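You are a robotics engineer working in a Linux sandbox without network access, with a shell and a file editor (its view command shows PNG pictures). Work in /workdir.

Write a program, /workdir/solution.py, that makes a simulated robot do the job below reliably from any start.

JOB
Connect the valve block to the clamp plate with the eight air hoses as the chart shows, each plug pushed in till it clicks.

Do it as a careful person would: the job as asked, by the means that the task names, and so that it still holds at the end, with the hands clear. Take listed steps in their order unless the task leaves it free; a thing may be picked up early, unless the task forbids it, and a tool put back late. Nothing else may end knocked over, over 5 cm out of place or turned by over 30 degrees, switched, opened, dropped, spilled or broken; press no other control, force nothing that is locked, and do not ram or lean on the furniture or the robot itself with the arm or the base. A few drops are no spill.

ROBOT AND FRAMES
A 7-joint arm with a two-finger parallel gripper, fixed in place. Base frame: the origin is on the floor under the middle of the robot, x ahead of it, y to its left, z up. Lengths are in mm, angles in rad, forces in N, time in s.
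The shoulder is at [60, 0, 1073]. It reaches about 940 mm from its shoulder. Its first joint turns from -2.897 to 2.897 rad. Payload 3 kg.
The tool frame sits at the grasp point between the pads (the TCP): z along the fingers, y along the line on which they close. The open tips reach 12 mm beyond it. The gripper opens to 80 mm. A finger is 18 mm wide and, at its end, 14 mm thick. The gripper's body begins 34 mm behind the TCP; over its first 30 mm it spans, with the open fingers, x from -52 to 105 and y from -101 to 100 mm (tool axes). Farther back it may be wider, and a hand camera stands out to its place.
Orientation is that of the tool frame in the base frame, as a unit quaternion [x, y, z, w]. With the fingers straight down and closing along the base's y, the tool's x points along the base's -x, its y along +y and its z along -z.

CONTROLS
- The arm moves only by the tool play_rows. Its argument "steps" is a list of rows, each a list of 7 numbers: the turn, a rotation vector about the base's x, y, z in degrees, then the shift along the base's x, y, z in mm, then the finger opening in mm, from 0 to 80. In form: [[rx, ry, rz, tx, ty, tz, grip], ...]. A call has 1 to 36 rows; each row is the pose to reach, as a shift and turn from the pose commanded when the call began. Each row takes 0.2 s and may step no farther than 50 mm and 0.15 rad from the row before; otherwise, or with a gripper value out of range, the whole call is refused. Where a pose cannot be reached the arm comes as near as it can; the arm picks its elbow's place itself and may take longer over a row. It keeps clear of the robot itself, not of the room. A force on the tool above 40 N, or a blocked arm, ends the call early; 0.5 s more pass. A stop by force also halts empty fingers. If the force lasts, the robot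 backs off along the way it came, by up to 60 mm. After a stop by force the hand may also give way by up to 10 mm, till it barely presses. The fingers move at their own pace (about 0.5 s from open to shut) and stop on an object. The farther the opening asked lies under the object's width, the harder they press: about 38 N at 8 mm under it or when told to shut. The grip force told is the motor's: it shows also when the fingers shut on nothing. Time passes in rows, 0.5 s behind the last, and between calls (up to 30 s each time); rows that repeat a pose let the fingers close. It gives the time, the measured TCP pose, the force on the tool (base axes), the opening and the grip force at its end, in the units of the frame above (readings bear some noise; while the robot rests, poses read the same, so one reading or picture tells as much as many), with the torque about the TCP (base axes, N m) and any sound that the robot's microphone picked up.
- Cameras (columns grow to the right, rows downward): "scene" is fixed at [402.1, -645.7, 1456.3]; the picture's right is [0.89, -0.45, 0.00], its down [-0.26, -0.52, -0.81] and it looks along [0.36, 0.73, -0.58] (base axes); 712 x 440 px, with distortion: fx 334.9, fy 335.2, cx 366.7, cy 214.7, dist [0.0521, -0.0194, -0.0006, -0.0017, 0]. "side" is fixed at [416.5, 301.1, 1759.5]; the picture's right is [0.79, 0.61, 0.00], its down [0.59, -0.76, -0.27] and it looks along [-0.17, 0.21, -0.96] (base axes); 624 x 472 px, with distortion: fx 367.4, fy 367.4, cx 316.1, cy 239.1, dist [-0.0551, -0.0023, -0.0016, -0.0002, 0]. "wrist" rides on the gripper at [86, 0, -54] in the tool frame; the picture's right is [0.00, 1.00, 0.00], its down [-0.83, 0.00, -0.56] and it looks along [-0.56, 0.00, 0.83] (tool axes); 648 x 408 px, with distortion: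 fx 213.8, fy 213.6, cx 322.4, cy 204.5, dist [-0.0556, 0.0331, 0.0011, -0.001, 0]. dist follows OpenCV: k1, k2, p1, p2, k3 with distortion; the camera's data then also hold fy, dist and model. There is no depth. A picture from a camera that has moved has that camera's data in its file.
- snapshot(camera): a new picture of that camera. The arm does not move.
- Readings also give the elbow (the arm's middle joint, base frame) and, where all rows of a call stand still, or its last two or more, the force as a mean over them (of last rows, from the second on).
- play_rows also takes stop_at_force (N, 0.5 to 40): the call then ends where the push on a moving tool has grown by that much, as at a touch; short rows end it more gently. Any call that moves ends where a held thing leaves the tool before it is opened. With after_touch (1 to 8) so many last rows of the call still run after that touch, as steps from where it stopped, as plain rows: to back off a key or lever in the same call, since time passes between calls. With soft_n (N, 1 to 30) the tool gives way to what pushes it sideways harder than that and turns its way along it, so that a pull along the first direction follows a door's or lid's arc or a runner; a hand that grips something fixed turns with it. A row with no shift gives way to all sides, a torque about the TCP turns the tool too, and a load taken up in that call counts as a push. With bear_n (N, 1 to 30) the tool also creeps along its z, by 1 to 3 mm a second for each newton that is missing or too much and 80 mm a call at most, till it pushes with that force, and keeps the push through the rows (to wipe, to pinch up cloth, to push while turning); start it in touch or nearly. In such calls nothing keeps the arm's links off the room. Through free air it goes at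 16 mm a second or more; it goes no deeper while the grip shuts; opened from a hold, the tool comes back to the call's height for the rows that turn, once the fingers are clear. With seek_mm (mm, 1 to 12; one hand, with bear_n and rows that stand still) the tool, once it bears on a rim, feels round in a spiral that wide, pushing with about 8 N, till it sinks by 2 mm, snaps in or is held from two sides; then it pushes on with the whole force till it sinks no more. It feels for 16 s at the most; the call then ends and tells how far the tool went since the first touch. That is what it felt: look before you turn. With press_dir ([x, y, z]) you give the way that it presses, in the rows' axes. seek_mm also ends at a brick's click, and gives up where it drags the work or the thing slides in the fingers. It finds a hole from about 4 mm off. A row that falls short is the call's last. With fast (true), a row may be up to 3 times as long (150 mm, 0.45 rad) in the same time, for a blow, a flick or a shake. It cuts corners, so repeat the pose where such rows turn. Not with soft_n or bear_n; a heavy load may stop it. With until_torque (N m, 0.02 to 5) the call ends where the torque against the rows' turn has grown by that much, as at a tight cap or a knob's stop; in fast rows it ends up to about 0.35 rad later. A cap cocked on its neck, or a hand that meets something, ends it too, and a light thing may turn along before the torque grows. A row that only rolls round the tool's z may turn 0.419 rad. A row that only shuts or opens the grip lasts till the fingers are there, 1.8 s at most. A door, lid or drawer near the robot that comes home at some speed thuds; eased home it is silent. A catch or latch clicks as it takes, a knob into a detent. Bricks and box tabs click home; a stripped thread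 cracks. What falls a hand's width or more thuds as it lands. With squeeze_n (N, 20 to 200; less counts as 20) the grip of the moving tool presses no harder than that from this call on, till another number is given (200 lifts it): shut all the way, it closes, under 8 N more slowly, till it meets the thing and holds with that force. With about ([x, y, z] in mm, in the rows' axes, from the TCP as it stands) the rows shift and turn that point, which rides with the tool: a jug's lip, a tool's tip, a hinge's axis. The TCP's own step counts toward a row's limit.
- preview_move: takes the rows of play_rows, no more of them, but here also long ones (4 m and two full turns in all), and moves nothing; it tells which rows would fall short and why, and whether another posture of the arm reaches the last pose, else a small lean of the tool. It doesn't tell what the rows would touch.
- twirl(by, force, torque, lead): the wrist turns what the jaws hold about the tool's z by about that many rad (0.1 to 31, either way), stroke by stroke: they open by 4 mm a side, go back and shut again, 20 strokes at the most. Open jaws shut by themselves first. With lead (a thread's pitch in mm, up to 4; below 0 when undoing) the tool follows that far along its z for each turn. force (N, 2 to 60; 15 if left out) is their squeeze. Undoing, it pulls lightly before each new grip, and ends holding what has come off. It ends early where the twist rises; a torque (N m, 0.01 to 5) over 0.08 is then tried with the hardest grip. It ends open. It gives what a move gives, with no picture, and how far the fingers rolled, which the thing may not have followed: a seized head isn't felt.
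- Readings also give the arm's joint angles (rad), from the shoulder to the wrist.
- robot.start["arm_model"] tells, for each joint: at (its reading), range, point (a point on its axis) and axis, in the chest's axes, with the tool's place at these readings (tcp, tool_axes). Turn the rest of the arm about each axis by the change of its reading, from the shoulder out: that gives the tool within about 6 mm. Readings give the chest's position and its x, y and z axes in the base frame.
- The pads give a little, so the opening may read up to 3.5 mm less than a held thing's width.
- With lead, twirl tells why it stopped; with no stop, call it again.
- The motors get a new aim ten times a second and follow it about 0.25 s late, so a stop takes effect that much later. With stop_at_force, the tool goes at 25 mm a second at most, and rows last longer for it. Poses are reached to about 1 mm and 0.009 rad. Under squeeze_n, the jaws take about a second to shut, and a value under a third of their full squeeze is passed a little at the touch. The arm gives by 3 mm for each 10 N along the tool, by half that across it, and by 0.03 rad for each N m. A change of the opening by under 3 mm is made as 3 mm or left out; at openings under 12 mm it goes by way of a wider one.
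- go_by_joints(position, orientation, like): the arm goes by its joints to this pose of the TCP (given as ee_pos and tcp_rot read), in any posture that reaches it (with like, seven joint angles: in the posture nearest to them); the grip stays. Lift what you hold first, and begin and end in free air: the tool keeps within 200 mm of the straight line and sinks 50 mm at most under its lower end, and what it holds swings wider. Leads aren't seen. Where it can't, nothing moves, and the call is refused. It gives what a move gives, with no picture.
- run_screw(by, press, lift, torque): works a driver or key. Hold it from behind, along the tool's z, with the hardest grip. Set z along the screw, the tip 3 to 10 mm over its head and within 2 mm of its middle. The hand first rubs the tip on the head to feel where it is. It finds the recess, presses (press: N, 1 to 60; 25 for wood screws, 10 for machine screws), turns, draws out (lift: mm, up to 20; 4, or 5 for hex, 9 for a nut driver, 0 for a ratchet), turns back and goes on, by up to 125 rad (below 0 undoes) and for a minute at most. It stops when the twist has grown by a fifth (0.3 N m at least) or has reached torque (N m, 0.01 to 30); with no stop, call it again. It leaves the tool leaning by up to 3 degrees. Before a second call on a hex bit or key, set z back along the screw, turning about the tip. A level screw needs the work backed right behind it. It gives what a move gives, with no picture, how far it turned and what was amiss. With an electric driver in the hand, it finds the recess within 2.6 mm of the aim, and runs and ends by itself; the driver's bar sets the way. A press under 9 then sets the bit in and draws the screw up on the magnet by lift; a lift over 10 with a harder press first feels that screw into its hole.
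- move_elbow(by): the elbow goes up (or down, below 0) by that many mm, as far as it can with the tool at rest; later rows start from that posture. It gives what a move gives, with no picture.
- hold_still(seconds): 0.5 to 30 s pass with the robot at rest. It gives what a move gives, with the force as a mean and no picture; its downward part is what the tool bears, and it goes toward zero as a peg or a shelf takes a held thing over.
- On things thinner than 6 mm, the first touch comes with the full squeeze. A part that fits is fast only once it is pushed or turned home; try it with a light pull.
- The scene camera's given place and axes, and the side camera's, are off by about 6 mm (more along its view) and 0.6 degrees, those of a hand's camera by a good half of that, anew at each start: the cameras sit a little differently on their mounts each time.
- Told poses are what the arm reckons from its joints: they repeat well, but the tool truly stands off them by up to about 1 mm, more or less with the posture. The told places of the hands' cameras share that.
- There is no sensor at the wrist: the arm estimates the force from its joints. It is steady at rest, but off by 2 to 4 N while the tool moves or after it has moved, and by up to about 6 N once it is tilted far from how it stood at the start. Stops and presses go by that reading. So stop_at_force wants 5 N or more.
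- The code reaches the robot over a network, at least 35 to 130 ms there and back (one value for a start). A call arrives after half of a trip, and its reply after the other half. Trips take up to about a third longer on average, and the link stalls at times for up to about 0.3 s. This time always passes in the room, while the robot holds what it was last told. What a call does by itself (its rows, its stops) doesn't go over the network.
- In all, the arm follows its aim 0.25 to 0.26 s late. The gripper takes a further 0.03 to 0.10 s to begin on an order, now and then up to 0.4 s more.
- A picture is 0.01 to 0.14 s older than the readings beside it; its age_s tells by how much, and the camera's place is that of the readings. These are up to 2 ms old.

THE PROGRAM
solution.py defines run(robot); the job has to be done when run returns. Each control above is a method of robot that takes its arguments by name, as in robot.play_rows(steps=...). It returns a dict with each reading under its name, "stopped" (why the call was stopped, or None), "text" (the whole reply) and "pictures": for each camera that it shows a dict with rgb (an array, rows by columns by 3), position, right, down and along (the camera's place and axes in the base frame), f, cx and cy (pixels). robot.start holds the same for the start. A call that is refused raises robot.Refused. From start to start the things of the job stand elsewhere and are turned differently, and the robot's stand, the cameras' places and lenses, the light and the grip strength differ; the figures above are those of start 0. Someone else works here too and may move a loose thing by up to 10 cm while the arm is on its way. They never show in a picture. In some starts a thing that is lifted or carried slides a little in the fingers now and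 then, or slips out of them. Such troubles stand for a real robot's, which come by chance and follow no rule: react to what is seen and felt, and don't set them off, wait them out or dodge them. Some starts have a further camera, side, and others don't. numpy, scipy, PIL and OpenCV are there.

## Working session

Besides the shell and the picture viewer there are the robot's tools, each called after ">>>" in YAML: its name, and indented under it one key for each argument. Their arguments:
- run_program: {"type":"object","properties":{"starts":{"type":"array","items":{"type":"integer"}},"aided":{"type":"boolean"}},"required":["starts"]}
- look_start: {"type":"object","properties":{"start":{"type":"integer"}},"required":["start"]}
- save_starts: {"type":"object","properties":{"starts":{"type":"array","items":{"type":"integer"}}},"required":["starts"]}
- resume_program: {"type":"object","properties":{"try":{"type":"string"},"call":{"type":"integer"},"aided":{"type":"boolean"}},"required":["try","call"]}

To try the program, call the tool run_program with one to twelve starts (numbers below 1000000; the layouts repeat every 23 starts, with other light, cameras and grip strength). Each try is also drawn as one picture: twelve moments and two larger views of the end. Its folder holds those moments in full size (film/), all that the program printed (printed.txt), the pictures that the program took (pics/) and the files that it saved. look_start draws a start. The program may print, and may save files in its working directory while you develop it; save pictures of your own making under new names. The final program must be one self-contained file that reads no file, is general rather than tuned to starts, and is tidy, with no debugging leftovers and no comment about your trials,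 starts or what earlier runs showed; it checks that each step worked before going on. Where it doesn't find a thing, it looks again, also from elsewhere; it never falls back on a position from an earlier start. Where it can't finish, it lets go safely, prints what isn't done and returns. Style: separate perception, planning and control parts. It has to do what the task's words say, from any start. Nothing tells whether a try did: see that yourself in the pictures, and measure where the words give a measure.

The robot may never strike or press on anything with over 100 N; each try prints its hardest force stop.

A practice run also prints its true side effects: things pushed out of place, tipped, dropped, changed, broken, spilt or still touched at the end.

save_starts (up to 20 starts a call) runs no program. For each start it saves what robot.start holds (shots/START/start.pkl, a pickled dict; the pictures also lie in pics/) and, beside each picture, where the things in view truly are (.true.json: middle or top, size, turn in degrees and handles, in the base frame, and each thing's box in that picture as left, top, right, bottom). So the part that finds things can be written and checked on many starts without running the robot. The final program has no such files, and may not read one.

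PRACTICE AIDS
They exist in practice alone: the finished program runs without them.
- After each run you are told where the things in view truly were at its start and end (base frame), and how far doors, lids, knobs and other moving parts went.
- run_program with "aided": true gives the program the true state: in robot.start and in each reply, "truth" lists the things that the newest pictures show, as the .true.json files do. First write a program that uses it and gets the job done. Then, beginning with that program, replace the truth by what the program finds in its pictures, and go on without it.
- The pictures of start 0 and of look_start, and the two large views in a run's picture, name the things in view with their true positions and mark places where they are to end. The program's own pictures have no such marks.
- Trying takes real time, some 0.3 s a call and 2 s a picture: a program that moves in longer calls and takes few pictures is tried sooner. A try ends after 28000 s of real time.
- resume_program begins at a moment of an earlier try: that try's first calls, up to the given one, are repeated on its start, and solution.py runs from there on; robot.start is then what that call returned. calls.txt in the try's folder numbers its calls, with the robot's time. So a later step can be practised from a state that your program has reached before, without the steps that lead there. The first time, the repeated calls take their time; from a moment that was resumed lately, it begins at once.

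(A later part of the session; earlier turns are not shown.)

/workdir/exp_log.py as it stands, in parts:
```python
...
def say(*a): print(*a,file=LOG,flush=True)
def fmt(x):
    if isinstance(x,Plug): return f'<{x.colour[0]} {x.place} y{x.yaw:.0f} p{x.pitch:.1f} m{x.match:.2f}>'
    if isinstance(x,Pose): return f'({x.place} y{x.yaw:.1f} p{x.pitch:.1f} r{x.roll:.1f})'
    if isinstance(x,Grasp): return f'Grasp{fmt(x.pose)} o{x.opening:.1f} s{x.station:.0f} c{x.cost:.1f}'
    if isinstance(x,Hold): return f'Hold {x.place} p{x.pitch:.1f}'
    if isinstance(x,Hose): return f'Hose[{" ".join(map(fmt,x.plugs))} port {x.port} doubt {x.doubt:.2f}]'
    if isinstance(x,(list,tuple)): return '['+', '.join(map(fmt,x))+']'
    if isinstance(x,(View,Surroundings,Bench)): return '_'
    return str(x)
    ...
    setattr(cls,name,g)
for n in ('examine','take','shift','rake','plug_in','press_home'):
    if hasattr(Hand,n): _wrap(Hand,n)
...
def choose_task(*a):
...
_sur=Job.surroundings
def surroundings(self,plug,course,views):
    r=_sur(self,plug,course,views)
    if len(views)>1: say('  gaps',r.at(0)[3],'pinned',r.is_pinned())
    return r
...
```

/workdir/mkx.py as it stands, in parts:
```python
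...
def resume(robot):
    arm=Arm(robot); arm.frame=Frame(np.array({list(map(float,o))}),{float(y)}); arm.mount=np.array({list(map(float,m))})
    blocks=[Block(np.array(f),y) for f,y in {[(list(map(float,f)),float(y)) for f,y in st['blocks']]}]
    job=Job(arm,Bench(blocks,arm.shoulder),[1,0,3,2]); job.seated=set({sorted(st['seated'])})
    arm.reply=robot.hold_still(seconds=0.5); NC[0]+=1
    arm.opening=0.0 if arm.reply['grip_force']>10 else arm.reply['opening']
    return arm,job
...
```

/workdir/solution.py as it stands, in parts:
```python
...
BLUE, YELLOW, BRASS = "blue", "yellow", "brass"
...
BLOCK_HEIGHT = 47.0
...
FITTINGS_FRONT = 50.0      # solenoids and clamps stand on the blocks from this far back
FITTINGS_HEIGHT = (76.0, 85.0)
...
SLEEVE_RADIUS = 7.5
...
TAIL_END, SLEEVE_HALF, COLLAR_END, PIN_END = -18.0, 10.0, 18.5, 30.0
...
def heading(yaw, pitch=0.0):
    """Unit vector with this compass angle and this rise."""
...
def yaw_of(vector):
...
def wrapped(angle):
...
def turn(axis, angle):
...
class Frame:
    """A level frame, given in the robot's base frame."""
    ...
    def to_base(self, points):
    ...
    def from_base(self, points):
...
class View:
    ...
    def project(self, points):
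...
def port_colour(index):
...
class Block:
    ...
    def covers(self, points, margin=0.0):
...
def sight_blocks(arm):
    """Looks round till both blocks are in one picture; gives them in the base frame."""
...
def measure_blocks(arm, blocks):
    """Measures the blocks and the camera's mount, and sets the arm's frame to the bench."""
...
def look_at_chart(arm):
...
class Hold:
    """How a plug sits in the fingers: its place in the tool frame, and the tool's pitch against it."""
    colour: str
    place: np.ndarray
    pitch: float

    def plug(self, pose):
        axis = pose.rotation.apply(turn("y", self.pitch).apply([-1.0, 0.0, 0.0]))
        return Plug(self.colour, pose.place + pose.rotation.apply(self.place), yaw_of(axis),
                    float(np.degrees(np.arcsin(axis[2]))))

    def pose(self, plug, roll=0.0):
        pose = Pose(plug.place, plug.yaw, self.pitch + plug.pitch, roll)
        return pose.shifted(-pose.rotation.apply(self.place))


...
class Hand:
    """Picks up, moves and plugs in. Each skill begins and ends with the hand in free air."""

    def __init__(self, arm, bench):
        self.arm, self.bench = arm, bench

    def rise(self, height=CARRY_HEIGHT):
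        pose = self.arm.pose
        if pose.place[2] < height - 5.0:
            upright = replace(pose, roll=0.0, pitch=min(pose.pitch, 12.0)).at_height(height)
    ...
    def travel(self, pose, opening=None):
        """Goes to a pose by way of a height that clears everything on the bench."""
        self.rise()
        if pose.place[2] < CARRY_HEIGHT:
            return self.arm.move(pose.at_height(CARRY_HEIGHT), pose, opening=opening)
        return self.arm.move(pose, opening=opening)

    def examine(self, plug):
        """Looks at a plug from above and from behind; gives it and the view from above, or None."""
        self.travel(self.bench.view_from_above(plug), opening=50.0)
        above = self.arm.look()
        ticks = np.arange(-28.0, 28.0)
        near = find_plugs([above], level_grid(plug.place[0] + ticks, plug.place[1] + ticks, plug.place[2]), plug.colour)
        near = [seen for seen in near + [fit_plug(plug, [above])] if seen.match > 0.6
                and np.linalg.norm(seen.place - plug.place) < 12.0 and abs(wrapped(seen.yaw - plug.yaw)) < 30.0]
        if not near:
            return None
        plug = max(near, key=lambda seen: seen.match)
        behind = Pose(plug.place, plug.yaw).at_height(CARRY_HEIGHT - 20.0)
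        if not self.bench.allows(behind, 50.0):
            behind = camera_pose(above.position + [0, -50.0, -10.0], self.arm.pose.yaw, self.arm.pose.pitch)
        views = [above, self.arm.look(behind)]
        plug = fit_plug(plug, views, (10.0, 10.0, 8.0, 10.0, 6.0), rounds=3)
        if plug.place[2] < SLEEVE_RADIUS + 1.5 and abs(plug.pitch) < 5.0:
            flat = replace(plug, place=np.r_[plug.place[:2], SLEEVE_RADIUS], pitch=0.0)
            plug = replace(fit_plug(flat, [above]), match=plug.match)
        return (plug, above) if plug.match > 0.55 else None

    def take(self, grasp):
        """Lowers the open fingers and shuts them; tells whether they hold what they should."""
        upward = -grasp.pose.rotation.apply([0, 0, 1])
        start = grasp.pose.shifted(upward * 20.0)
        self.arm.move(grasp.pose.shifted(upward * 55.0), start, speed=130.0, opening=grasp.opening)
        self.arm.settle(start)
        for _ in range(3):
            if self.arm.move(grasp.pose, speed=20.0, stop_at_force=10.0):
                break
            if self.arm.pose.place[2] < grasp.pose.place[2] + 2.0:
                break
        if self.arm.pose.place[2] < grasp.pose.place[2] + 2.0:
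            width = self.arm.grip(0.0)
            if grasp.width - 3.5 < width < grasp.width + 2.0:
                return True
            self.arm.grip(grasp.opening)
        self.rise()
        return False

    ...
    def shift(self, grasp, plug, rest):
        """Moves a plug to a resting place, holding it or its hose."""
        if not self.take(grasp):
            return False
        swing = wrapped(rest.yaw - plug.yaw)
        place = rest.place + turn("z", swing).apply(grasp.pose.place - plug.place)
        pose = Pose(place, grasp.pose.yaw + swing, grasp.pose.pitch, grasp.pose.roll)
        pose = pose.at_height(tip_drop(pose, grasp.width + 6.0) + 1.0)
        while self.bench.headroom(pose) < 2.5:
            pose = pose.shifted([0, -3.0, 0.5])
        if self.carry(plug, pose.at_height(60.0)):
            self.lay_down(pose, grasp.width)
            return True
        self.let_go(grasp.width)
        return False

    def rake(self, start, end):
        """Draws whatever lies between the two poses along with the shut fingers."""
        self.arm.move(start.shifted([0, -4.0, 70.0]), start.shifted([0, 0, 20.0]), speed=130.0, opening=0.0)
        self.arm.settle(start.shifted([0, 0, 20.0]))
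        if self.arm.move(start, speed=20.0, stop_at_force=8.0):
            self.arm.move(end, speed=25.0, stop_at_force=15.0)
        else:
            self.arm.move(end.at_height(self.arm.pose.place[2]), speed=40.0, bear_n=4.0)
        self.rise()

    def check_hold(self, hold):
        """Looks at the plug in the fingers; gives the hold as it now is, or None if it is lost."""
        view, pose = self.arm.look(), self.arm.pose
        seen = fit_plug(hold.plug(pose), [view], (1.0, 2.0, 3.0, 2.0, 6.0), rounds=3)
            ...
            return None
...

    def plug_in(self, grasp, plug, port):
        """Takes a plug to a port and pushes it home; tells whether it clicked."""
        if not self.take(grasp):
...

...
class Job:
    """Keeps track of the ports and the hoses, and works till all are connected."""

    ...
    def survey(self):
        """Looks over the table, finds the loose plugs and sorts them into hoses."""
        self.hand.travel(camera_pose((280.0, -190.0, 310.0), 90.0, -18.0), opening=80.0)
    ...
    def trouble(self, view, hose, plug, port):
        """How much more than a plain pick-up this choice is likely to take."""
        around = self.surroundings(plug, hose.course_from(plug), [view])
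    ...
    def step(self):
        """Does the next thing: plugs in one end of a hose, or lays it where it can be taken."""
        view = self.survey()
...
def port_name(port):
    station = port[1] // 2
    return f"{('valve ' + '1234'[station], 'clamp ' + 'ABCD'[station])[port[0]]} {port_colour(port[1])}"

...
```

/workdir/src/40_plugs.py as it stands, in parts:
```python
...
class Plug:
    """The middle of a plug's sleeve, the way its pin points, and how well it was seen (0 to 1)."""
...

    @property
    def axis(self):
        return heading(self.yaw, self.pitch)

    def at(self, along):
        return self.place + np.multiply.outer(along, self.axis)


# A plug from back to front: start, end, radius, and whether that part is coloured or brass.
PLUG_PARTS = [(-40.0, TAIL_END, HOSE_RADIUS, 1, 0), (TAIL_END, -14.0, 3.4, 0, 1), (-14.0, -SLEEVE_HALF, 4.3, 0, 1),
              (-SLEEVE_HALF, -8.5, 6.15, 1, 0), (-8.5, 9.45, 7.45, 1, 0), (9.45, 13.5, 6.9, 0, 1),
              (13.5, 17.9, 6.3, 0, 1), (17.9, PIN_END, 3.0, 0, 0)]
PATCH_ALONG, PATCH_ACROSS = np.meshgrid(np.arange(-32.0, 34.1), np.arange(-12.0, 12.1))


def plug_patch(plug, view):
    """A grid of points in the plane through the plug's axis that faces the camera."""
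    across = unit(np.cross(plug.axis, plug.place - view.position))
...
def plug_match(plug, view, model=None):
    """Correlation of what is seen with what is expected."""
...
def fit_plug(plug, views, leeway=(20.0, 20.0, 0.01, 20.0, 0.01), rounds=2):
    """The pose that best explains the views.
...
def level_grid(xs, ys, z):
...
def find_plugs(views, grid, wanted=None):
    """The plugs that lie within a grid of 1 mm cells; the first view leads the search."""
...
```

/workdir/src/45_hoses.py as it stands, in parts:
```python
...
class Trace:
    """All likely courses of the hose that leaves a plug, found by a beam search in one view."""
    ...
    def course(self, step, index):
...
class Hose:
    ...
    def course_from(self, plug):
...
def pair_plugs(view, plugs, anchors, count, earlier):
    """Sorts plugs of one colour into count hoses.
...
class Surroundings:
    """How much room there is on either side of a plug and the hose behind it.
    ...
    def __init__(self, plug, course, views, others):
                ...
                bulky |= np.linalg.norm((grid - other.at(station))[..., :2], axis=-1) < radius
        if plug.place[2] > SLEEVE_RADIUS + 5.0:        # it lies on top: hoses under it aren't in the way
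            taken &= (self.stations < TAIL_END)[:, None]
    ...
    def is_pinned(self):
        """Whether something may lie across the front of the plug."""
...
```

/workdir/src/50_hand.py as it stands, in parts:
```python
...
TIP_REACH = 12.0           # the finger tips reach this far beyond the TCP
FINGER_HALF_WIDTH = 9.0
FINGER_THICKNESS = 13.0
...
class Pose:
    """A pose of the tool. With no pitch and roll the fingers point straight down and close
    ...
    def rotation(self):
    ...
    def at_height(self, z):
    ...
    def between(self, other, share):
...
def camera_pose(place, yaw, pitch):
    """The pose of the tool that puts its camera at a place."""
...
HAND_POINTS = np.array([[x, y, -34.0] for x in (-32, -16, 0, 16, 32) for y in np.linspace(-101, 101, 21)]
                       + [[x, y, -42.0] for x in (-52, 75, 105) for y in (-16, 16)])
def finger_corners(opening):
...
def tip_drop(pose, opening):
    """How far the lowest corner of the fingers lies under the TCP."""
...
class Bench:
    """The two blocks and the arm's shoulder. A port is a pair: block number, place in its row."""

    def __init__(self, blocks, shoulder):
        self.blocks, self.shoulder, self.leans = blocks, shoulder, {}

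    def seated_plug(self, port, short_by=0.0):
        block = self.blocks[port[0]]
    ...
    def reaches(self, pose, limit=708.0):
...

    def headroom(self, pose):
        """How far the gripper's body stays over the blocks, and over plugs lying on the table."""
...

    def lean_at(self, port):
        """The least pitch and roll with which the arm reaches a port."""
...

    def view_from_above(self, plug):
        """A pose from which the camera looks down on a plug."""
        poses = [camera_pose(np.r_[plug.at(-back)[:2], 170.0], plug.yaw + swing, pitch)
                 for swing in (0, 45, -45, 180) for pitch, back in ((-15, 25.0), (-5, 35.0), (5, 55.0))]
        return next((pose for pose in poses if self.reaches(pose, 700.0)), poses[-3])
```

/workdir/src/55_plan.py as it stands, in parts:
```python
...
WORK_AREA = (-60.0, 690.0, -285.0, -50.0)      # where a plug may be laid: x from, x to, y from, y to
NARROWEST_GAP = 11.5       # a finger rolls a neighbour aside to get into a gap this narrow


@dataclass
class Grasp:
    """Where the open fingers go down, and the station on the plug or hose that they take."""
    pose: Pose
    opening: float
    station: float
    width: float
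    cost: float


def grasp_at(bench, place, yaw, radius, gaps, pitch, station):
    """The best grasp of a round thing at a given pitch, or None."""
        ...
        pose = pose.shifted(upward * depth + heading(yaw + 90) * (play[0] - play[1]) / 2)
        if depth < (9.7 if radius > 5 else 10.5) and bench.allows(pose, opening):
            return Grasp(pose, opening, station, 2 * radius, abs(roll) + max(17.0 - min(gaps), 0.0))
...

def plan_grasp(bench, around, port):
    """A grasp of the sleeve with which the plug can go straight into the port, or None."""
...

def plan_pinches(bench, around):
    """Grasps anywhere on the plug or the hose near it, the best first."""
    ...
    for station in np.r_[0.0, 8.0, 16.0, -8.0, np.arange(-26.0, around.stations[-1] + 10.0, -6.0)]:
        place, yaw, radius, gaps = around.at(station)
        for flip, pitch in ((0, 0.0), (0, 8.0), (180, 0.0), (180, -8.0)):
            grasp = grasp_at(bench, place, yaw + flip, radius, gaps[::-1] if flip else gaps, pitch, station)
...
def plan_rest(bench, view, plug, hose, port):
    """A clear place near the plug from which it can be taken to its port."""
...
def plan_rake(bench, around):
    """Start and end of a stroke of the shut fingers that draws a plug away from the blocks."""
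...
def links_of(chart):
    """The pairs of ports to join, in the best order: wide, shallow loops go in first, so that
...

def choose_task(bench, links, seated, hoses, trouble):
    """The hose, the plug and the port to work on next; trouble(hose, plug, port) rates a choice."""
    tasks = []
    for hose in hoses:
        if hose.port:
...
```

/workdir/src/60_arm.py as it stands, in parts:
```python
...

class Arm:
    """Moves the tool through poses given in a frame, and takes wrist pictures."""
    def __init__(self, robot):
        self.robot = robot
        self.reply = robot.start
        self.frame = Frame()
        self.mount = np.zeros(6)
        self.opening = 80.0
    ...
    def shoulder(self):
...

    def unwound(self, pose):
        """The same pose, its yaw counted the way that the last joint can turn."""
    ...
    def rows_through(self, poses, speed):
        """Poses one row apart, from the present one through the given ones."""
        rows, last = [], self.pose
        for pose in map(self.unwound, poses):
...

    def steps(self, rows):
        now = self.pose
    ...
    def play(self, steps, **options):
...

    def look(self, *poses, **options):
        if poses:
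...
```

View /workdir/v/a.png

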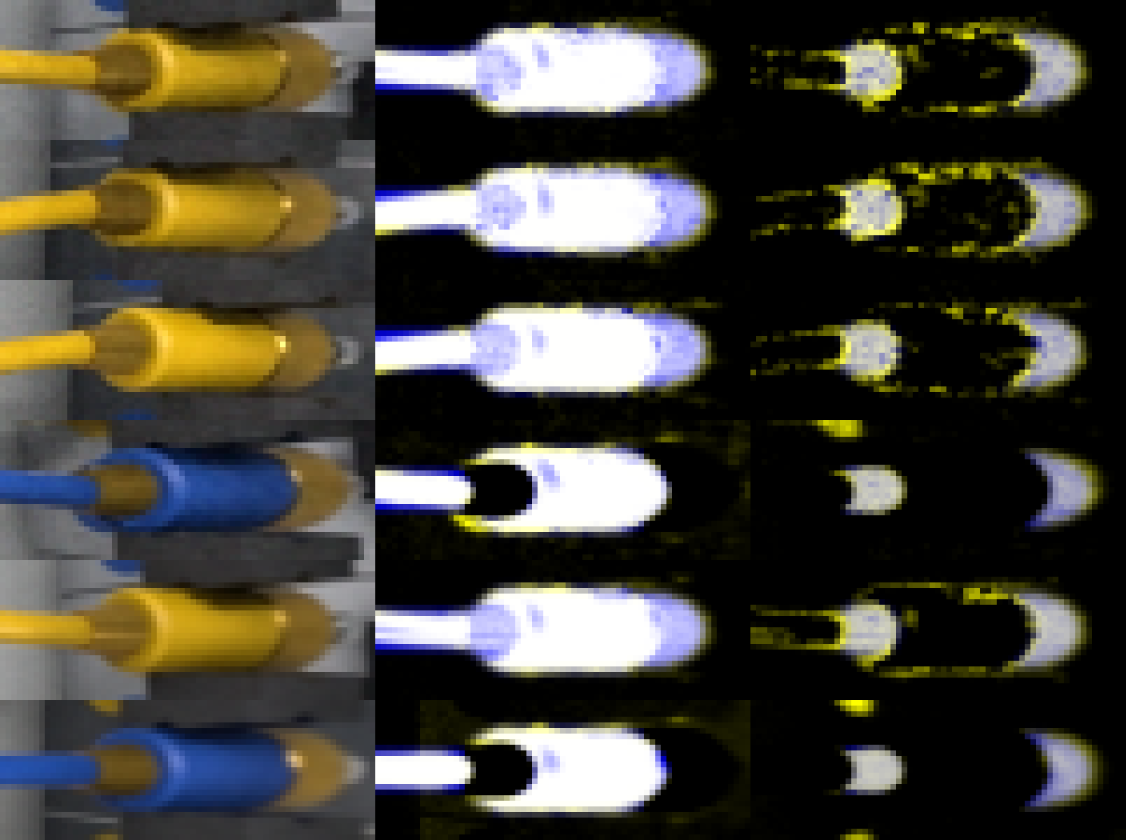

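```bash
cd /workdir && cp -r src src_v1 && python3 - <<'EOF'
s=open('src/60_arm.py').read()
s=s.replace('''        self.reply = robot.start
        self.frame = Frame()''','''        self.reply = robot.start
        self.aim = self.measured        # the commanded place and rotation, in the base frame
        self.frame = Frame()''')
a=s.index('    @property\n    def pose(self)'); b=s.index('    def unwound')
s=s[:a]+'''    @property
    def measured(self):
        return np.array(self.reply["ee_pos"], float), Rotation.from_quat(self.reply["tcp_rot"])

    @property
    def pose(self):
        return self.as_pose(*self.measured)

    @property
    def force(self):
        return self.frame.rotation.inv().apply(self.reply["force"])

    def as_pose(self, place, rotation):
        yaw, roll, pitch = (self.frame.rotation.inv() * rotation * turn("y", 180.0)).as_euler("ZXY", degrees=True)
        return self.unwound(Pose(self.frame.from_base(place), yaw, -pitch, roll))

'''+s[b:]
s=s.replace('rows, last = [], self.pose','rows, last = [], self.as_pose(*self.aim)')
a=s.index('    def steps(self'); b=s.index('    def look(')
s=s[:a]+'''    def play(self, rows, **options):
        """Plays poses as one call; tells whether it ran to its end."""
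        aims = [(self.frame.to_base(row.place), self.frame.rotation * row.rotation) for row in rows]
        steps = [[*(rotation * self.aim[1].inv()).as_rotvec(degrees=True).tolist(),
                  *(place - self.aim[0]).tolist(), float(self.opening)] for place, rotation in aims]
        self.reply = self.robot.play_rows(steps=steps, **options)
        self.sounds.append(str(self.reply.get("heard") or ""))
        self.aim = self.measured if self.reply["stopped"] or "bear_n" in options else aims[-1]
        return not self.reply["stopped"]

    def move(self, *poses, speed=220.0, opening=None, **options):
        """Goes through the poses; tells whether it got there without being stopped."""
        if opening is not None:
            self.opening = opening
        rows = self.rows_through(poses, speed)
        rows += rows[-1:] * (not options)
        for part in np.array_split(np.arange(len(rows)), (len(rows) + 23) // 24):
            if not self.play([rows[k] for k in part], **options):
                return False
        if np.linalg.norm(self.measured[0] - self.aim[0]) > 2.5 and np.linalg.norm(self.force) < 6.0:
            self.aim = self.measured
        return True

    def stay(self, **options):
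        return self.play([self.as_pose(*self.aim)] * 2, **options)

    def feel_for_hole(self, direction, radius):
        self.stay(bear_n=9.0, seek_mm=radius, press_dir=self.frame.rotation.apply(direction).tolist())

    def press(self, force, unloaded):
        """Shifts the aim so that the tool comes nearer to exerting a force, and nothing else."""
        shift = np.clip((force + self.force - unloaded) * GIVE, -3.0, 3.0)
        aim = self.as_pose(*self.aim)
        return self.play([aim.shifted(shift / 2), aim.shifted(shift), aim.shifted(shift)])

    def grip(self, opening):
        """Opens or shuts the fingers in place; gives the width that they end at."""
        self.opening = opening
        self.stay()
        return self.reply["opening"]

'''+s[b:]
s=s.replace('class Arm:','GIVE = 0.27                # mm by which the arm gives for each newton\n\n\nclass Arm:')
open('src/60_arm.py','w').write(s)

s=open('src/45_hoses.py').read()
a=s.index('        if plug.place[2] > SLEEVE_RADIUS + 5.0')
s=s[:a]+'''        if plug.place[2] > SLEEVE_RADIUS + 3.0:        # it lies on top: hoses under it aren't in the way
            taken &= (self.stations < TAIL_END)[:, None]
        beside = np.abs(offsets) > self.radii[:, None] + 2.0
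        self.room, self.room_over_hoses = (
            np.column_stack([np.where(blocked & beside & (side * offsets > 0), np.abs(offsets), 45.0).min(axis=1)
                             for side in (1, -1)]) for blocked in (taken & (grid[..., 1] < -4.0) | bulky, bulky))

    def at(self, station):
        """Place, direction and radius there."""
        here = np.abs(self.stations - station).argmin()
        return self.points[here], self.yaws[here], self.radii[np.abs(self.stations - station) <= 5.0].max()

    def gaps(self, station, over_hoses=False):
        """The gaps for a finger on the left and on the right."""
        room = self.room_over_hoses if over_hoses else self.room
        return room[np.abs(self.stations - station) <= 10.0].min(axis=0) - self.at(station)[2]

    def is_crossed(self, start, end):
        """Whether something may lie across between two stations."""
        span = (self.stations >= start) & (self.stations <= end)
        return (self.room[span] - self.radii[span, None]).min(axis=0).max() < 4.0
'''
open('src/45_hoses.py','w').write(s)

s=open('src/50_hand.py').read()
s=s.replace('''        self.blocks, self.shoulder, self.leans = blocks, shoulder, {}
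''','''        self.blocks, self.shoulder, self.leans = blocks, shoulder, {}
        self.seated = set()
''').replace('"""The two blocks and the arm\'s shoulder. A port is a pair: block number, place in its row."""','"""The two blocks, the ports that hold a plug, and the arm\'s shoulder.\n\n    A port is a pair: block number, place in its row.\n    """')
a=s.index('    def headroom'); b=s.index('    def lean_at')
s=s[:a]+'''    def floor(self, points, margin):
        """The height of the blocks under the points."""
        floor = np.zeros(len(points))
        for block, fittings in zip(self.blocks, FITTINGS_HEIGHT):
            over = block.covers(points, margin)
            floor[over] = np.where(block.local(points[over])[:, 1] > FITTINGS_FRONT - margin, fittings, BLOCK_HEIGHT)
        return floor

    def headroom(self, pose):
        """How far the gripper's body stays over the blocks, and over plugs lying on the table."""
        points = pose.place + pose.rotation.apply(HAND_POINTS)
        return float((points[:, 2] - np.maximum(self.floor(points, 4.0), 2 * SLEEVE_RADIUS)).min())

    def fingers_clear(self, pose, opening, margin=1.0):
        """Whether the fingers stay off the blocks and off the plugs that are in them."""
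        corners = pose.place + pose.rotation.apply(finger_corners(opening))
        floor = self.floor(corners, margin)
        if np.any((floor > 0) & (corners[:, 2] < floor + margin)):
            return False
        for port in self.seated:
            local = pose.rotation.inv().apply(self.seated_plug(port).at(np.arange(-24.0, 19.0, 6.0)) - pose.place)
            reach = np.array([FINGER_HALF_WIDTH, opening / 2 + FINGER_THICKNESS]) + SLEEVE_RADIUS + margin
            if np.any(np.all(np.abs(local[:, :2]) < reach, axis=1) & (local[:, 2] < TIP_REACH + SLEEVE_RADIUS)):
                return False
        return True

    def allows(self, pose, opening):
        return self.reaches(pose) and self.headroom(pose) > 2.5 and self.fingers_clear(pose, opening)

'''+s[b:]
a=s.index('    def view_from_above')
s=s[:a]+'''    def view_from_above(self, plug):
        """A pose from which the camera looks down on a plug."""
        poses = [camera_pose(np.r_[plug.at(-back)[:2], height], plug.yaw + swing, pitch)
                 for swing in (0, 45, -45, 180) for height in (170.0, 195.0)
                 for pitch, back in ((-15, 25.0), (-5, 35.0), (5, 55.0))]
        return next((pose for pose in poses if self.reaches(pose, 700.0) and self.fingers_clear(pose, 50.0, 15.0)),
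                    poses[3])
'''
open('src/50_hand.py','w').write(s)

s=open('src/55_plan.py').read()
s=s.replace('''NARROWEST_GAP = 11.5       # a finger rolls a neighbour aside to get into a gap this narrow
''','''NARROWEST_GAP = 11.5       # a finger rolls a neighbour aside to get into a gap this narrow
EASY_GAP = 16.0
SHALLOWEST_HOLD = 9.7      # a sleeve's axis may lie this far beyond the TCP
OVER_HOSES = 9.5           # finger tips at this height pass over hoses but still push a sleeve
''')
s=s.replace('''    """Where the open fingers go down, and the station on the plug or hose that they take."""
''','''    """Where the open fingers go down, and the station on the plug or hose that they take.

    With a sidestep, they first stop over the hoses and push the plug to these offsets to its left.
    """
''').replace('''    cost: float

''','''    cost: float
    sidestep: tuple = ()

''',1)
s=s.replace('depth < (9.7 if radius > 5 else 10.5)','depth < (SHALLOWEST_HOLD if radius > 5 else 10.5)')
a=s.index('def plan_grasp('); b=s.index('def plan_pinches')
s=s[:a]+'''def sidestep_grasps(bench, around, pitch, station):
    """Grasps that first push the sleeve away from a hose beside it, or plough that hose aside."""
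    plug, gaps = around.plug, around.gaps(station)
    wide = np.minimum(around.gaps(station, over_hoses=True), EASY_GAP)
    grasp = grasp_at(bench, plug.at(station), plug.yaw, SLEEVE_RADIUS, wide, pitch, station)
    if grasp is None or min(gaps) >= 13.0 or around.is_crossed(station - 10.0, station + 10.0):
        return []
    grasps = []
    for side, (ahead, behind) in ((1, gaps), (-1, gaps[::-1])):
        end = EASY_GAP + 2.0 - behind if behind < 13.0 else 0.0
        farthest = end if ahead - end >= EASY_GAP - 2.0 else end + EASY_GAP + 4.0
        poses = [grasp.pose.shifted(heading(plug.yaw + 90) * side * offset) for offset in (farthest, end)]
        if farthest and bench.allows(poses[0].shifted([0, 0, 8.0]), grasp.opening) and bench.allows(poses[1], grasp.opening):
            grasps.append(replace(grasp, cost=grasp.cost + 5.0 + 0.2 * farthest, sidestep=(side * farthest, side * end)))
    return grasps


def plan_grasp(bench, around, port):
    """A grasp of the sleeve with which the plug can go straight into the port, or None."""
    plug = around.plug
    pitch = bench.lean_at(port)[0] + plug.pitch
    grasps = []
    for station, more in itertools.product((0.0, -4.0, 4.0, -7.0), (0.0, 6.0)):
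        grasps.append(grasp_at(bench, plug.at(station), plug.yaw, SLEEVE_RADIUS, around.gaps(station), pitch + more, station))
        grasps += sidestep_grasps(bench, around, pitch + more, station)
    return min(filter(None, grasps), default=None,
               key=lambda grasp: grasp.cost + 0.4 * abs(grasp.station) + 0.5 * (grasp.pose.pitch - pitch))


'''+s[b:]
s=s.replace('''        place, yaw, radius, gaps = around.at(station)
''','''        (place, yaw, radius), gaps = around.at(station), around.gaps(station)
''')
s=s.replace('''def choose_task(bench, links, seated, hoses, trouble):''','''def choose_task(bench, links, hoses, trouble):''').replace('''    tasks = []
    for hose in hoses:''','''    tasks, seated = [], bench.seated
    for hose in hoses:''')
open('src/55_plan.py','w').write(s)
EOF
cat > src/80_job.py <<'EOF'


# ======================================================================================
# Control: handling plugs
# ======================================================================================

TRAVEL_HEIGHT = 95.0
CARRY_HEIGHT = 72.0


@dataclass
class Hold:
    """How a plug sits in the fingers: its place in the tool frame, and the tool's pitch against it."""
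    colour: str
    place: np.ndarray
    pitch: float

    def plug(self, pose):
        axis = pose.rotation.apply(turn("y", self.pitch).apply([-1.0, 0.0, 0.0]))
        return Plug(self.colour, pose.place + pose.rotation.apply(self.place), yaw_of(axis),
                    float(np.degrees(np.arcsin(axis[2]))))

    def pose(self, plug, roll=0.0):
        pose = Pose(plug.place, plug.yaw, self.pitch + plug.pitch, roll)
        return pose.shifted(-pose.rotation.apply(self.place))


def hold_of(plug, pose):
    place = pose.rotation.inv().apply(plug.place - pose.place) * [1, 0, 1]
    axis = pose.rotation.inv().apply(plug.axis)
    return Hold(plug.colour, place, float(np.degrees(np.arctan2(axis[2], -axis[0]))))


class Hand:
    """Picks up, moves and plugs in. Each skill begins and ends with the hand in free air."""

    def __init__(self, arm, bench):
        self.arm, self.bench = arm, bench

    def rise(self):
        pose = self.arm.pose
        if pose.place[2] < TRAVEL_HEIGHT - 5.0:
            upright = replace(pose, roll=0.0, pitch=min(pose.pitch, 12.0)).at_height(TRAVEL_HEIGHT)
            away = pose.shifted(pose.rotation.apply([0, 0, -28.0 if pose.place[2] < 60.0 else -5.0]))
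            self.arm.move(away, upright.shifted(np.r_[(away.place - pose.place)[:2] * 2, 0]), speed=130.0)

    def travel(self, pose, opening=None):
        """Goes to a pose by way of a height that clears everything on the bench."""
        self.rise()
        if pose.place[2] < TRAVEL_HEIGHT:
            return self.arm.move(pose.at_height(TRAVEL_HEIGHT), pose, opening=opening)
        return self.arm.move(pose, opening=opening)

    def examine(self, guess, overview):
        """Looks at a plug from above and from behind; gives it and the view from above, or None."""
        self.travel(self.bench.view_from_above(guess), opening=50.0)
        above = self.arm.look()
        plug = find_again(guess, overview, above)
        if plug is None:
            return None
        behind = Pose(plug.place, plug.yaw).at_height(plug.place[2] + 68.0)
        if not self.bench.allows(behind, 50.0):
            behind = camera_pose(above.position + [0, -50.0, 0], self.arm.pose.yaw, self.arm.pose.pitch)
        plug = measure_plug(plug, above, self.arm.look(behind))
        return (plug, above) if plug.match > 0.55 else None

    def sidestep(self, pose, offsets):
        """Pushes the plug between the open fingers from side to side; gives the pose over it after that."""
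        over = pose.at_height(tip_drop(pose, self.arm.opening) + OVER_HOSES)
        if self.arm.move(over, speed=20.0, stop_at_force=8.0):
            self.arm.move(*(over.shifted(heading(pose.yaw + 90) * offset) for offset in offsets),
                          speed=25.0, stop_at_force=12.0)
            return pose.shifted(np.r_[(self.arm.pose.place - over.place)[:2], 0.0])
        return pose

    def lower(self, pose, short_by):
        """Lowers the fingers, if need be with a second shove past what they graze."""
        for _ in range(3):
            before = self.arm.pose.place[2]
            self.arm.move(pose, speed=20.0, stop_at_force=10.0)
            if self.arm.pose.place[2] < pose.place[2] + 1.5 or self.arm.pose.place[2] > before - 0.5:
                break
        return self.arm.pose.place[2] < pose.place[2] + short_by

    def take(self, grasp, plug):
        """Lowers the open fingers and shuts them; tells whether they hold what they should."""
        pose, upward = grasp.pose, -grasp.pose.rotation.apply([0, 0, 1])
        self.arm.move(pose.shifted(upward * 55.0), pose.shifted(upward * 26.0), speed=130.0, opening=grasp.opening)
        if grasp.sidestep:
            pose = self.sidestep(pose, grasp.sidestep)
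        on_sleeve = grasp.station > TAIL_END
        short_by = max(SHALLOWEST_HOLD - (pose.place - plug.place) @ upward, 1.5) if on_sleeve else 2.0
        if self.lower(pose, short_by):
            if grasp.width - 3.5 < self.arm.grip(0.0) < grasp.width + 2.0:
                return True
            self.arm.grip(grasp.opening)
        self.rise()
        return False

    def let_go(self):
        self.arm.grip(self.arm.reply["opening"] + 7.0)
        self.rise()

    def lift(self, plug, draw_back):
        """Lifts the held end of a hose, easing it toward the hose."""
        pose, back = self.arm.pose, -heading(plug.yaw)
        drawn = pose.shifted(back * draw_back + [0, 0, 1.5 * bool(draw_back)])
        if not self.bench.allows(drawn, self.arm.reply["opening"]):
            drawn = pose
        return [drawn, drawn.shifted([0, 0, 15.0]), drawn.shifted(back * 12.0).at_height(CARRY_HEIGHT - 12.0)]

    def lay_down(self, pose):
        self.arm.move(pose.shifted([0, 0, 22.0]), speed=100.0)
        self.arm.move(pose.shifted([0, 0, 1.0]), speed=20.0, stop_at_force=6.0)
        self.let_go()

    def shift(self, grasp, plug, rest, draw_back):
        """Moves a plug to a resting place, holding it or its hose."""
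        if not self.take(grasp, plug):
            return False
        swing = wrapped(rest.yaw - plug.yaw)
        place = rest.place + turn("z", swing).apply(grasp.pose.place - plug.place)
        pose = Pose(place, grasp.pose.yaw + swing, grasp.pose.pitch, grasp.pose.roll)
        pose = pose.at_height(tip_drop(pose, grasp.width + 6.0) + 1.0)
        while self.bench.headroom(pose) < 2.5 or not self.bench.fingers_clear(pose, grasp.width + 6.0):
            pose = pose.shifted([0, -3.0, 0.0])
        if self.arm.move(*self.lift(plug, draw_back), pose.at_height(60.0), speed=100.0):
            self.lay_down(pose)
            return True
        self.let_go()
        return False

    def rake(self, start, end):
        """Draws whatever lies between the two poses along with the shut fingers."""
        self.arm.move(start.shifted([0, -4.0, 70.0]), start.shifted([0, 0, 40.0]), speed=130.0, opening=0.0)
        self.arm.move(start, speed=25.0, stop_at_force=8.0)
        height = self.arm.pose.place[2] - start.place[2]
        if height < 9.0:
            self.arm.move(end.shifted([0, 0, height]), speed=25.0, stop_at_force=15.0)
        self.rise()
        return height < 9.0

    def check_hold(self, hold):
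        """Looks at the plug in the fingers; gives the hold as it now is, or None if it is lost."""
        view, pose = self.arm.look(), self.arm.pose
        seen = fit_plug(hold.plug(pose), [view], (4.0, 2.0, 0.7, 2.0, 6.0), rounds=4)
        if seen.match < 0.55 or self.arm.reply["opening"] < 10.0:
            return None
        return hold_of(replace(seen, pitch=seen.pitch - 1.0), pose)

    def plug_in(self, grasp, plug, port, draw_back):
        """Takes a plug to a port and pushes it home; tells whether it clicked."""
        if not self.take(grasp, plug):
            return False
        hold = hold_of(plug.shifted(np.r_[(self.arm.pose.place - grasp.pose.place)[:2], 0.0])
                       if grasp.sidestep else plug, self.arm.pose)
        roll = self.bench.lean_at(port)[1]
        ahead = self.bench.seated_plug(port, short_by=PIN_END - COLLAR_END + 5.0)
        over = hold.pose(ahead).shifted([0, -25.0, 0]).at_height(CARRY_HEIGHT)
        lifted = self.lift(plug, draw_back)
        halfway = self.arm.unwound(lifted[-1]).between(self.arm.unwound(over), 0.5).at_height(CARRY_HEIGHT)
        if not self.arm.move(*lifted, halfway, over, speed=110.0):
            self.let_go()
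            return False
        for tilt, radius in ((0.0, 4.0), (-3.0, 6.0), (3.0, 6.0)):
            seen = self.check_hold(hold)
            if seen is None:
                break
            hold = seen
            tilted = replace(ahead, pitch=tilt, place=ahead.at(PIN_END) - heading(ahead.yaw, tilt) * PIN_END)
            if self.insert(hold, hold.pose(tilted, roll), port, radius):
                self.let_go()
                return True
            self.arm.move(self.arm.pose.shifted([0, -16.0, 0]), over, speed=40.0)
        pose = hold.pose(replace(ahead, place=np.r_[ahead.place[0], -85.0, SLEEVE_RADIUS]))
        self.lay_down(pose.at_height(max(pose.place[2], tip_drop(pose, 22.0))))
        return False

    def insert(self, hold, front, port, radius):
        """Finds the port with the pin, then pushes ever harder while giving way to all sides."""
        home = self.bench.seated_plug(port)
        heard = len(self.arm.sounds)
        self.arm.move(front.shifted([0, -6.0, 18.0]), speed=80.0)
        if not self.arm.move(front.shifted([0, -3.0, 0]), front, speed=25.0, stop_at_force=12.0):
            return False
        unloaded = self.arm.force
        self.arm.feel_for_hole(home.axis, radius)
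        for force in (10.0, 17.0, 22.0, 25.0, 27.0, 29.0, 29.0, 31.0):
            short_by = (home.place - hold.plug(self.arm.pose).place) @ home.axis
            if any("snap" in sound for sound in self.arm.sounds[heard:]) or not -4.0 < short_by < 9.0:
                break
            if not self.arm.press(home.axis * force, unloaded):
                break
        self.arm.move(self.arm.pose, speed=40.0)
        return any("snap" in sound for sound in self.arm.sounds[heard:])


# ======================================================================================
# The job: hose by hose
# ======================================================================================

class Job:
    """Keeps track of the ports and the hoses, and works till all are connected."""

    def __init__(self, arm, bench, chart):
        self.arm, self.bench, self.hand = arm, bench, Hand(arm, bench)
        self.links = links_of(chart)
        self.seated = bench.seated
        self.hoses = []
        self.setbacks = []

    def open_links(self):
        return [link for link in self.links if not set(link) <= self.seated]

    def survey(self):
        """Looks over the table, finds the loose plugs and sorts them into hoses."""
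        self.hand.travel(camera_pose((280.0, -190.0, 310.0), 90.0, -18.0), opening=80.0)
        view = self.arm.look()
        seated = [self.bench.seated_plug(port) for port in self.seated]
        plugs = [plug for plug in find_plugs([view], level_grid(np.arange(-130.0, 740.0), np.arange(-335.0, -2.0), 7.5))
                 if plug.match > 0.5 and all(np.linalg.norm(view.project(plug.place) - view.project(other.place)) > 9
                                             for other in seated)]
        hoses = []
        for colour in (BLUE, YELLOW):
            links = [link for link in self.open_links() if port_colour(link[0][1]) == colour]
            anchors = {port: self.bench.seated_plug(port) for link in links for port in link if port in self.seated}
            candidates = [plug for plug in plugs if plug.colour == colour][:2 * len(links) + 2]
            hoses += pair_plugs(view, candidates, anchors, len(links), self.hoses)
        self.hoses = hoses
        return view

    def surroundings(self, plug, guess, course, views):
        return Surroundings(plug, course, views, [other for hose in self.hoses for other in hose.plugs if other is not guess])

    def setbacks_at(self, plug):
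        return sum(np.linalg.norm((place - plug.place)[:2]) < 15.0 for place in self.setbacks)

    def trouble(self, view, hose, plug, port):
        """How much more than a plain pick-up this choice is likely to take."""
        grasp = plan_grasp(self.bench, self.surroundings(plug, plug, hose.course_from(plug), [view]), port)
        return (0.5 * grasp.cost if grasp else 12.0) + 30.0 * self.setbacks_at(plug)

    def step(self):
        """Does the next thing: plugs in one end of a hose, or lays it where it can be taken."""
        view = self.survey()
        task = choose_task(self.bench, self.links, self.hoses, lambda *choice: self.trouble(view, *choice))
        if task and not self.attempt(view, *task):
            self.setbacks.append(task[1].place)

    def attempt(self, view, hose, guess, port):
        """Tries one of the ways to get on with a plug, another one after each setback."""
        seen = self.hand.examine(guess, view)
        if seen is None:
            return False
        plug, above = seen
        near = Trace(plug, above, steps=14).course(14, 0)
        around = self.surroundings(plug, guess, np.vstack([near, hose.course_from(guess)[15:]]), [above, view])
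        draw_back = 16.0 if plug.at(PIN_END)[1] > -3.0 else 30.0 * around.is_crossed(-8.0, PIN_END)
        ways = []
        grasp = plan_grasp(self.bench, around, port)
        if grasp:
            ways += [lambda: self.connect(grasp, plug, hose, port, draw_back)] * 2
        pinches = plan_pinches(self.bench, around)
        rest = plan_rest(self.bench, view, guess, hose, port) if pinches else None
        if rest:
            ways += [lambda pinch=pinch: self.hand.shift(pinch, plug, rest, draw_back) for pinch in pinches[:7:3]]
        stroke = plan_rake(self.bench, around) if plug.place[1] > -60.0 else None
        if stroke:
            ways.insert(2 * bool(grasp), lambda: self.hand.rake(*stroke) and False)
        return bool(ways) and ways[self.setbacks_at(guess) % len(ways)]()

    def connect(self, grasp, plug, hose, port, draw_back):
        if not self.hand.plug_in(grasp, plug, port, draw_back):
            return False
        self.seated.add(port)
        hose.port = hose.port or port
        return True

    def work(self, rounds=60):
        for _ in range(rounds):
            if not self.open_links():
                return
            self.step()


def port_name(port):
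    station = port[1] // 2
    return f"{('valve ' + '1234'[station], 'clamp ' + 'ABCD'[station])[port[0]]} {port_colour(port[1])}"


def run(robot):
    arm = Arm(robot)
    blocks = measure_blocks(arm, sight_blocks(arm))
    job = Job(arm, Bench(blocks, arm.shoulder), look_at_chart(arm))
    job.work()
    job.survey()
    print(len(job.seated), "seated")
EOF
python3 - <<'EOF'
s=open('/workdir/src/40_plugs.py').read()
s=s.replace('''        return self.place + np.multiply.outer(along, self.axis)
''','''        return self.place + np.multiply.outer(along, self.axis)

    def shifted(self, offset):
        return replace(self, place=self.place + offset)

    def seen_at_height(self, view, z):
        """The plug moved along a view's line of sight to another height."""
        sight = self.place - view.position
        return self.shifted(sight * (z - self.place[2]) / sight[2])
''')
s+='''

def find_again(guess, overview, close):
    """The plug of an overview as a close view shows it, at the height where the two agree, or None."""
    ticks = np.arange(-36.0, 36.0)
    grid = level_grid(guess.place[0] + ticks, guess.place[1] + ticks, guess.place[2])
    options = []
    for seen in find_plugs([close], grid, guess.colour) + [fit_plug(guess, [close])]:
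        if seen.match > 0.55 and abs(wrapped(seen.yaw - guess.yaw)) < 35.0:
            for z in (SLEEVE_RADIUS, 15.0, 25.0):
                lifted = seen.seen_at_height(close, z)
                miss = np.linalg.norm(lifted.place - guess.seen_at_height(overview, z).place)
                options.append((miss + 0.2 * z - 10.0 * seen.match, miss, lifted))
    _, miss, plug = min(options, key=lambda option: option[0], default=(0.0, np.inf, None))
    return plug if miss < 12.0 else None


def measure_plug(plug, above, oblique):
    """The full pose of a plug that was found in the view from above."""
    guesses = [replace(plug.seen_at_height(above, z), pitch=pitch)
               for z in np.arange(SLEEVE_RADIUS, 34.0, 3.0) for pitch in (0.0, -12.0, 12.0)]
    guess = max(guesses, key=lambda guess: plug_match(guess, oblique))
    plug = fit_plug(guess, [above, oblique], (10.0, 10.0, 8.0, 10.0, 15.0), rounds=3)
    if plug.place[2] < SLEEVE_RADIUS + 2.2 and abs(plug.pitch) < 2.0:
        return replace(plug.seen_at_height(above, SLEEVE_RADIUS), pitch=0.0)
    return plug.seen_at_height(above, max(plug.place[2] - 0.5, SLEEVE_RADIUS))
'''
open('/workdir/src/40_plugs.py','w').write(s)
s=open('/workdir/exp_log.py').read()
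s=s.replace("def surroundings(self,plug,course,views):\n    r=_sur(self,plug,course,views)","def surroundings(self,plug,guess,course,views):\n    r=_sur(self,plug,guess,course,views)").replace("say('  gaps',r.at(0)[3],'pinned',r.is_pinned())","say('  gaps',r.gaps(0),r.gaps(0,True),'crossed',r.is_crossed(-8,30))")
s=s.replace("c{x.cost:.1f}'","c{x.cost:.1f} {np.round(x.sidestep) if x.sidestep else \"\"}'").replace("'press_home')","'insert')")
open('/workdir/exp_log.py','w').write(s)
s=open('/workdir/mkx.py').read()
s=s.replace("job.seated=set(","job.seated.update(").replace("NC[0]+=1\n","NC[0]+=1; arm.aim=arm.measured\n")
open('/workdir/mkx.py','w').write(s)
EOF
cat > e2.py <<'EOF'
_work=Job.work
Job.work=lambda self: _work(self,26)
EOF
python3 mk.py exp_log.py e2.py; python3 -m pyflakes solution.py 2>/dev/null | head
```

```text
1538 lines
```

>>> run_program:
  starts: [16,0,29,43]
  aided: true

```text
start 16: the program ran to its end; ended at 732 s after 406 calls; force stops 0; side effects: none; picture: runs/018_start16/film.png
truly, at the start (base frame, mm): blue air hose middle [284.0, 366.0, 744.0]; blue hose plug middle [24.0, 355.0, 747.0], turned -88.0 degrees; blue hose plug middle [544.0, 376.0, 747.0], turned -89.0 degrees; yellow air hose middle [280.0, 406.0, 744.0]; yellow hose plug middle [20.0, 406.0, 747.0], turned -92.0 degrees; yellow hose plug middle [540.0, 406.0, 747.0], turned -91.0 degrees; blue air hose middle [280.0, 434.0, 744.0]; blue hose plug middle [20.0, 434.0, 747.0], turned -90.0 degrees; blue hose plug middle [540.0, 434.0, 747.0], turned -91.0 degrees; yellow air hose middle [280.0, 462.0, 744.0]; yellow hose plug middle [20.0, 462.0, 747.0], turned -92.0 degrees; yellow hose plug middle [540.0, 462.0, 747.0], turned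 -91.0 degrees; blue air hose middle [280.0, 490.0, 744.0]; blue hose plug middle [20.0, 490.0, 747.0], turned -90.0 degrees; blue hose plug middle [540.0, 490.0, 747.0], turned -91.0 degrees; yellow air hose middle [280.0, 518.0, 744.0]
truly, at the end (base frame, mm): blue air hose middle [333.0, 505.0, 760.0]; blue hose plug middle [205.0, 630.0, 770.0], turned -12.0 degrees; blue hose plug middle [457.0, 630.0, 770.0], turned 21.0 degrees; yellow air hose middle [366.0, 506.0, 757.0]; yellow hose plug middle [239.0, 630.0, 770.0], turned -4.0 degrees; yellow hose plug middle [491.0, 630.0, 770.0], turned -5.0 degrees; blue air hose middle [195.0, 505.0, 757.0]; blue hose plug middle [69.0, 629.0, 770.0], turned -2.0 degrees; blue hose plug middle [321.0, 630.0, 770.0], turned 2.0 degrees; yellow air hose middle [230.0, 506.0, 755.0]; yellow hose plug middle [103.0, 630.0, 770.0], turned -2.0 degrees; yellow hose plug middle [355.0, 630.0, 770.0], turned -32.0 degrees; blue air hose middle [330.0, 539.0, 758.0]; blue hose plug middle [137.0, 630.0, 770.0], turned 3.0 degrees; blue hose plug middle [524.0, 630.0, 770.0], turned -23.0 degrees; yellow air hose middle [365.0, 541.0, 756.0]
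16 seated

start 0: the program ran to its end; ended at 1196 s after 550 calls; force stops 0; side effects: none; picture: runs/018_start0/film.png
truly, at the start (base frame, mm): blue air hose middle [270.0, 423.0, 744.0]; blue hose plug middle [10.0, 419.0, 747.0], turned -89.0 degrees; blue hose plug middle [530.0, 428.0, 747.0], turned -90.0 degrees; yellow air hose middle [280.0, 456.0, 744.0]; yellow hose plug middle [20.0, 456.0, 747.0], turned -92.0 degrees; yellow hose plug middle [540.0, 456.0, 747.0], turned -92.0 degrees; blue air hose middle [280.0, 484.0, 744.0]; blue hose plug middle [20.0, 484.0, 747.0], turned -95.0 degrees; blue hose plug middle [540.0, 484.0, 747.0], turned -107.0 degrees; yellow air hose middle [280.0, 512.0, 744.0]; yellow hose plug middle [20.0, 512.0, 747.0], turned -92.0 degrees; yellow hose plug middle [540.0, 512.0, 747.0], turned -92.0 degrees; blue air hose middle [280.0, 540.0, 744.0]; blue hose plug middle [20.0, 540.0, 747.0], turned -95.0 degrees; blue hose plug middle [540.0, 540.0, 747.0], turned -104.0 degrees; yellow air hose middle [356.0, 596.0, 747.0]
truly, at the end (base frame, mm): blue air hose middle [270.0, 423.0, 744.0]; blue hose plug middle [10.0, 419.0, 747.0], turned -94.0 degrees; blue hose plug middle [530.0, 427.0, 747.0], turned -115.0 degrees; yellow air hose middle [365.0, 555.0, 759.0]; yellow hose plug middle [239.0, 680.0, 770.0], turned 2.0 degrees; yellow hose plug middle [491.0, 680.0, 769.0], turned -65.0 degrees; blue air hose middle [195.0, 555.0, 757.0]; blue hose plug middle [69.0, 680.0, 769.0], turned 100.0 degrees; blue hose plug middle [321.0, 680.0, 770.0], turned 7.0 degrees; yellow air hose middle [229.0, 555.0, 756.0]; yellow hose plug middle [103.0, 679.0, 770.0], turned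 1.0 degrees; yellow hose plug middle [355.0, 680.0, 770.0], turned 9.0 degrees; blue air hose middle [330.0, 589.0, 759.0]; blue hose plug middle [138.0, 679.0, 770.0], turned 48.0 degrees; blue hose plug middle [524.0, 679.0, 770.0], turned -7.0 degrees; yellow air hose middle [366.0, 590.0, 755.0]
14 seated

start 29: the program ran to its end; ended at 1305 s after 576 calls; force stops 0; side effects: none; picture: runs/018_start29/film.png
truly, at the start (base frame, mm): blue air hose middle [353.0, 364.0, 744.0]; blue hose plug middle [94.0, 371.0, 747.0], turned -92.0 degrees; blue hose plug middle [613.0, 358.0, 747.0], turned -93.0 degrees; yellow air hose middle [380.0, 406.0, 744.0]; yellow hose plug middle [120.0, 406.0, 747.0], turned -92.0 degrees; yellow hose plug middle [640.0, 406.0, 747.0], turned -91.0 degrees; blue air hose middle [380.0, 434.0, 744.0]; blue hose plug middle [120.0, 434.0, 747.0], turned -90.0 degrees; blue hose plug middle [640.0, 434.0, 747.0], turned -91.0 degrees; yellow air hose middle [380.0, 462.0, 744.0]; yellow hose plug middle [120.0, 462.0, 747.0], turned -92.0 degrees; yellow hose plug middle [640.0, 462.0, 747.0], turned -91.0 degrees; blue air hose middle [380.0, 490.0, 744.0]; blue hose plug middle [120.0, 490.0, 747.0], turned -90.0 degrees; blue hose plug middle [640.0, 490.0, 747.0], turned -91.0 degrees; yellow air hose middle [380.0, 518.0, 744.0]
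truly, at the end (base frame, mm): blue air hose middle [353.0, 364.0, 744.0]; blue hose plug middle [94.0, 371.0, 747.0], turned -92.0 degrees; blue hose plug middle [613.0, 358.0, 747.0], turned -93.0 degrees; yellow air hose middle [380.0, 406.0, 744.0]; yellow hose plug middle [120.0, 406.0, 747.0], turned -92.0 degrees; yellow hose plug middle [640.0, 406.0, 747.0], turned -91.0 degrees; blue air hose middle [380.0, 434.0, 744.0]; blue hose plug middle [120.0, 434.0, 747.0], turned -90.0 degrees; blue hose plug middle [640.0, 434.0, 747.0], turned 91.0 degrees; yellow air hose middle [379.0, 457.0, 744.0]; yellow hose plug middle [119.0, 462.0, 748.0], turned 115.0 degrees; yellow hose plug middle [639.0, 449.0, 747.0], turned -140.0 degrees; blue air hose middle [377.0, 472.0, 744.0]; blue hose plug middle [118.0, 488.0, 748.0], turned -120.0 degrees; blue hose plug middle [637.0, 465.0, 748.0], turned 121.0 degrees; yellow air hose middle [447.0, 509.0, 749.0]
5 seated

start 43: the program ran to its end; ended at 783 s after 387 calls; force stops 0; side effects: none; picture: runs/018_start43/film.png
truly, at the start (base frame, mm): blue air hose middle [280.0, 378.0, 744.0]; blue hose plug middle [20.0, 378.0, 747.0], turned -90.0 degrees; blue hose plug middle [540.0, 378.0, 747.0], turned -91.0 degrees; yellow air hose middle [348.0, 402.0, 744.0]; yellow hose plug middle [88.0, 399.0, 747.0], turned -92.0 degrees; yellow hose plug middle [608.0, 405.0, 747.0], turned -91.0 degrees; blue air hose middle [268.0, 430.0, 744.0]; blue hose plug middle [8.0, 433.0, 747.0], turned -91.0 degrees; blue hose plug middle [528.0, 428.0, 747.0], turned -92.0 degrees; yellow air hose middle [280.0, 462.0, 744.0]; yellow hose plug middle [20.0, 462.0, 747.0], turned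 -92.0 degrees; yellow hose plug middle [540.0, 462.0, 747.0], turned -91.0 degrees; blue air hose middle [280.0, 490.0, 744.0]; blue hose plug middle [20.0, 490.0, 747.0], turned -90.0 degrees; blue hose plug middle [540.0, 490.0, 747.0], turned -91.0 degrees; yellow air hose middle [280.0, 518.0, 744.0]
truly, at the end (base frame, mm): blue air hose middle [280.0, 378.0, 744.0]; blue hose plug middle [20.0, 378.0, 747.0], turned -90.0 degrees; blue hose plug middle [540.0, 378.0, 747.0], turned -91.0 degrees; yellow air hose middle [348.0, 402.0, 744.0]; yellow hose plug middle [88.0, 399.0, 747.0], turned -92.0 degrees; yellow hose plug middle [608.0, 405.0, 747.0], turned -91.0 degrees; blue air hose middle [268.0, 429.0, 744.0]; blue hose plug middle [8.0, 433.0, 747.0], turned -98.0 degrees; blue hose plug middle [528.0, 425.0, 747.0], turned -110.0 degrees; yellow air hose middle [366.0, 540.0, 758.0]; yellow hose plug middle [172.0, 629.0, 770.0], turned 108.0 degrees; yellow hose plug middle [559.0, 630.0, 770.0], turned -2.0 degrees; blue air hose middle [331.0, 539.0, 760.0]; blue hose plug middle [138.0, 630.0, 770.0], turned 7.0 degrees; blue hose plug middle [524.0, 630.0, 770.0], turned 2.0 degrees; yellow air hose middle [279.0, 501.0, 750.0]
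9 seated
```

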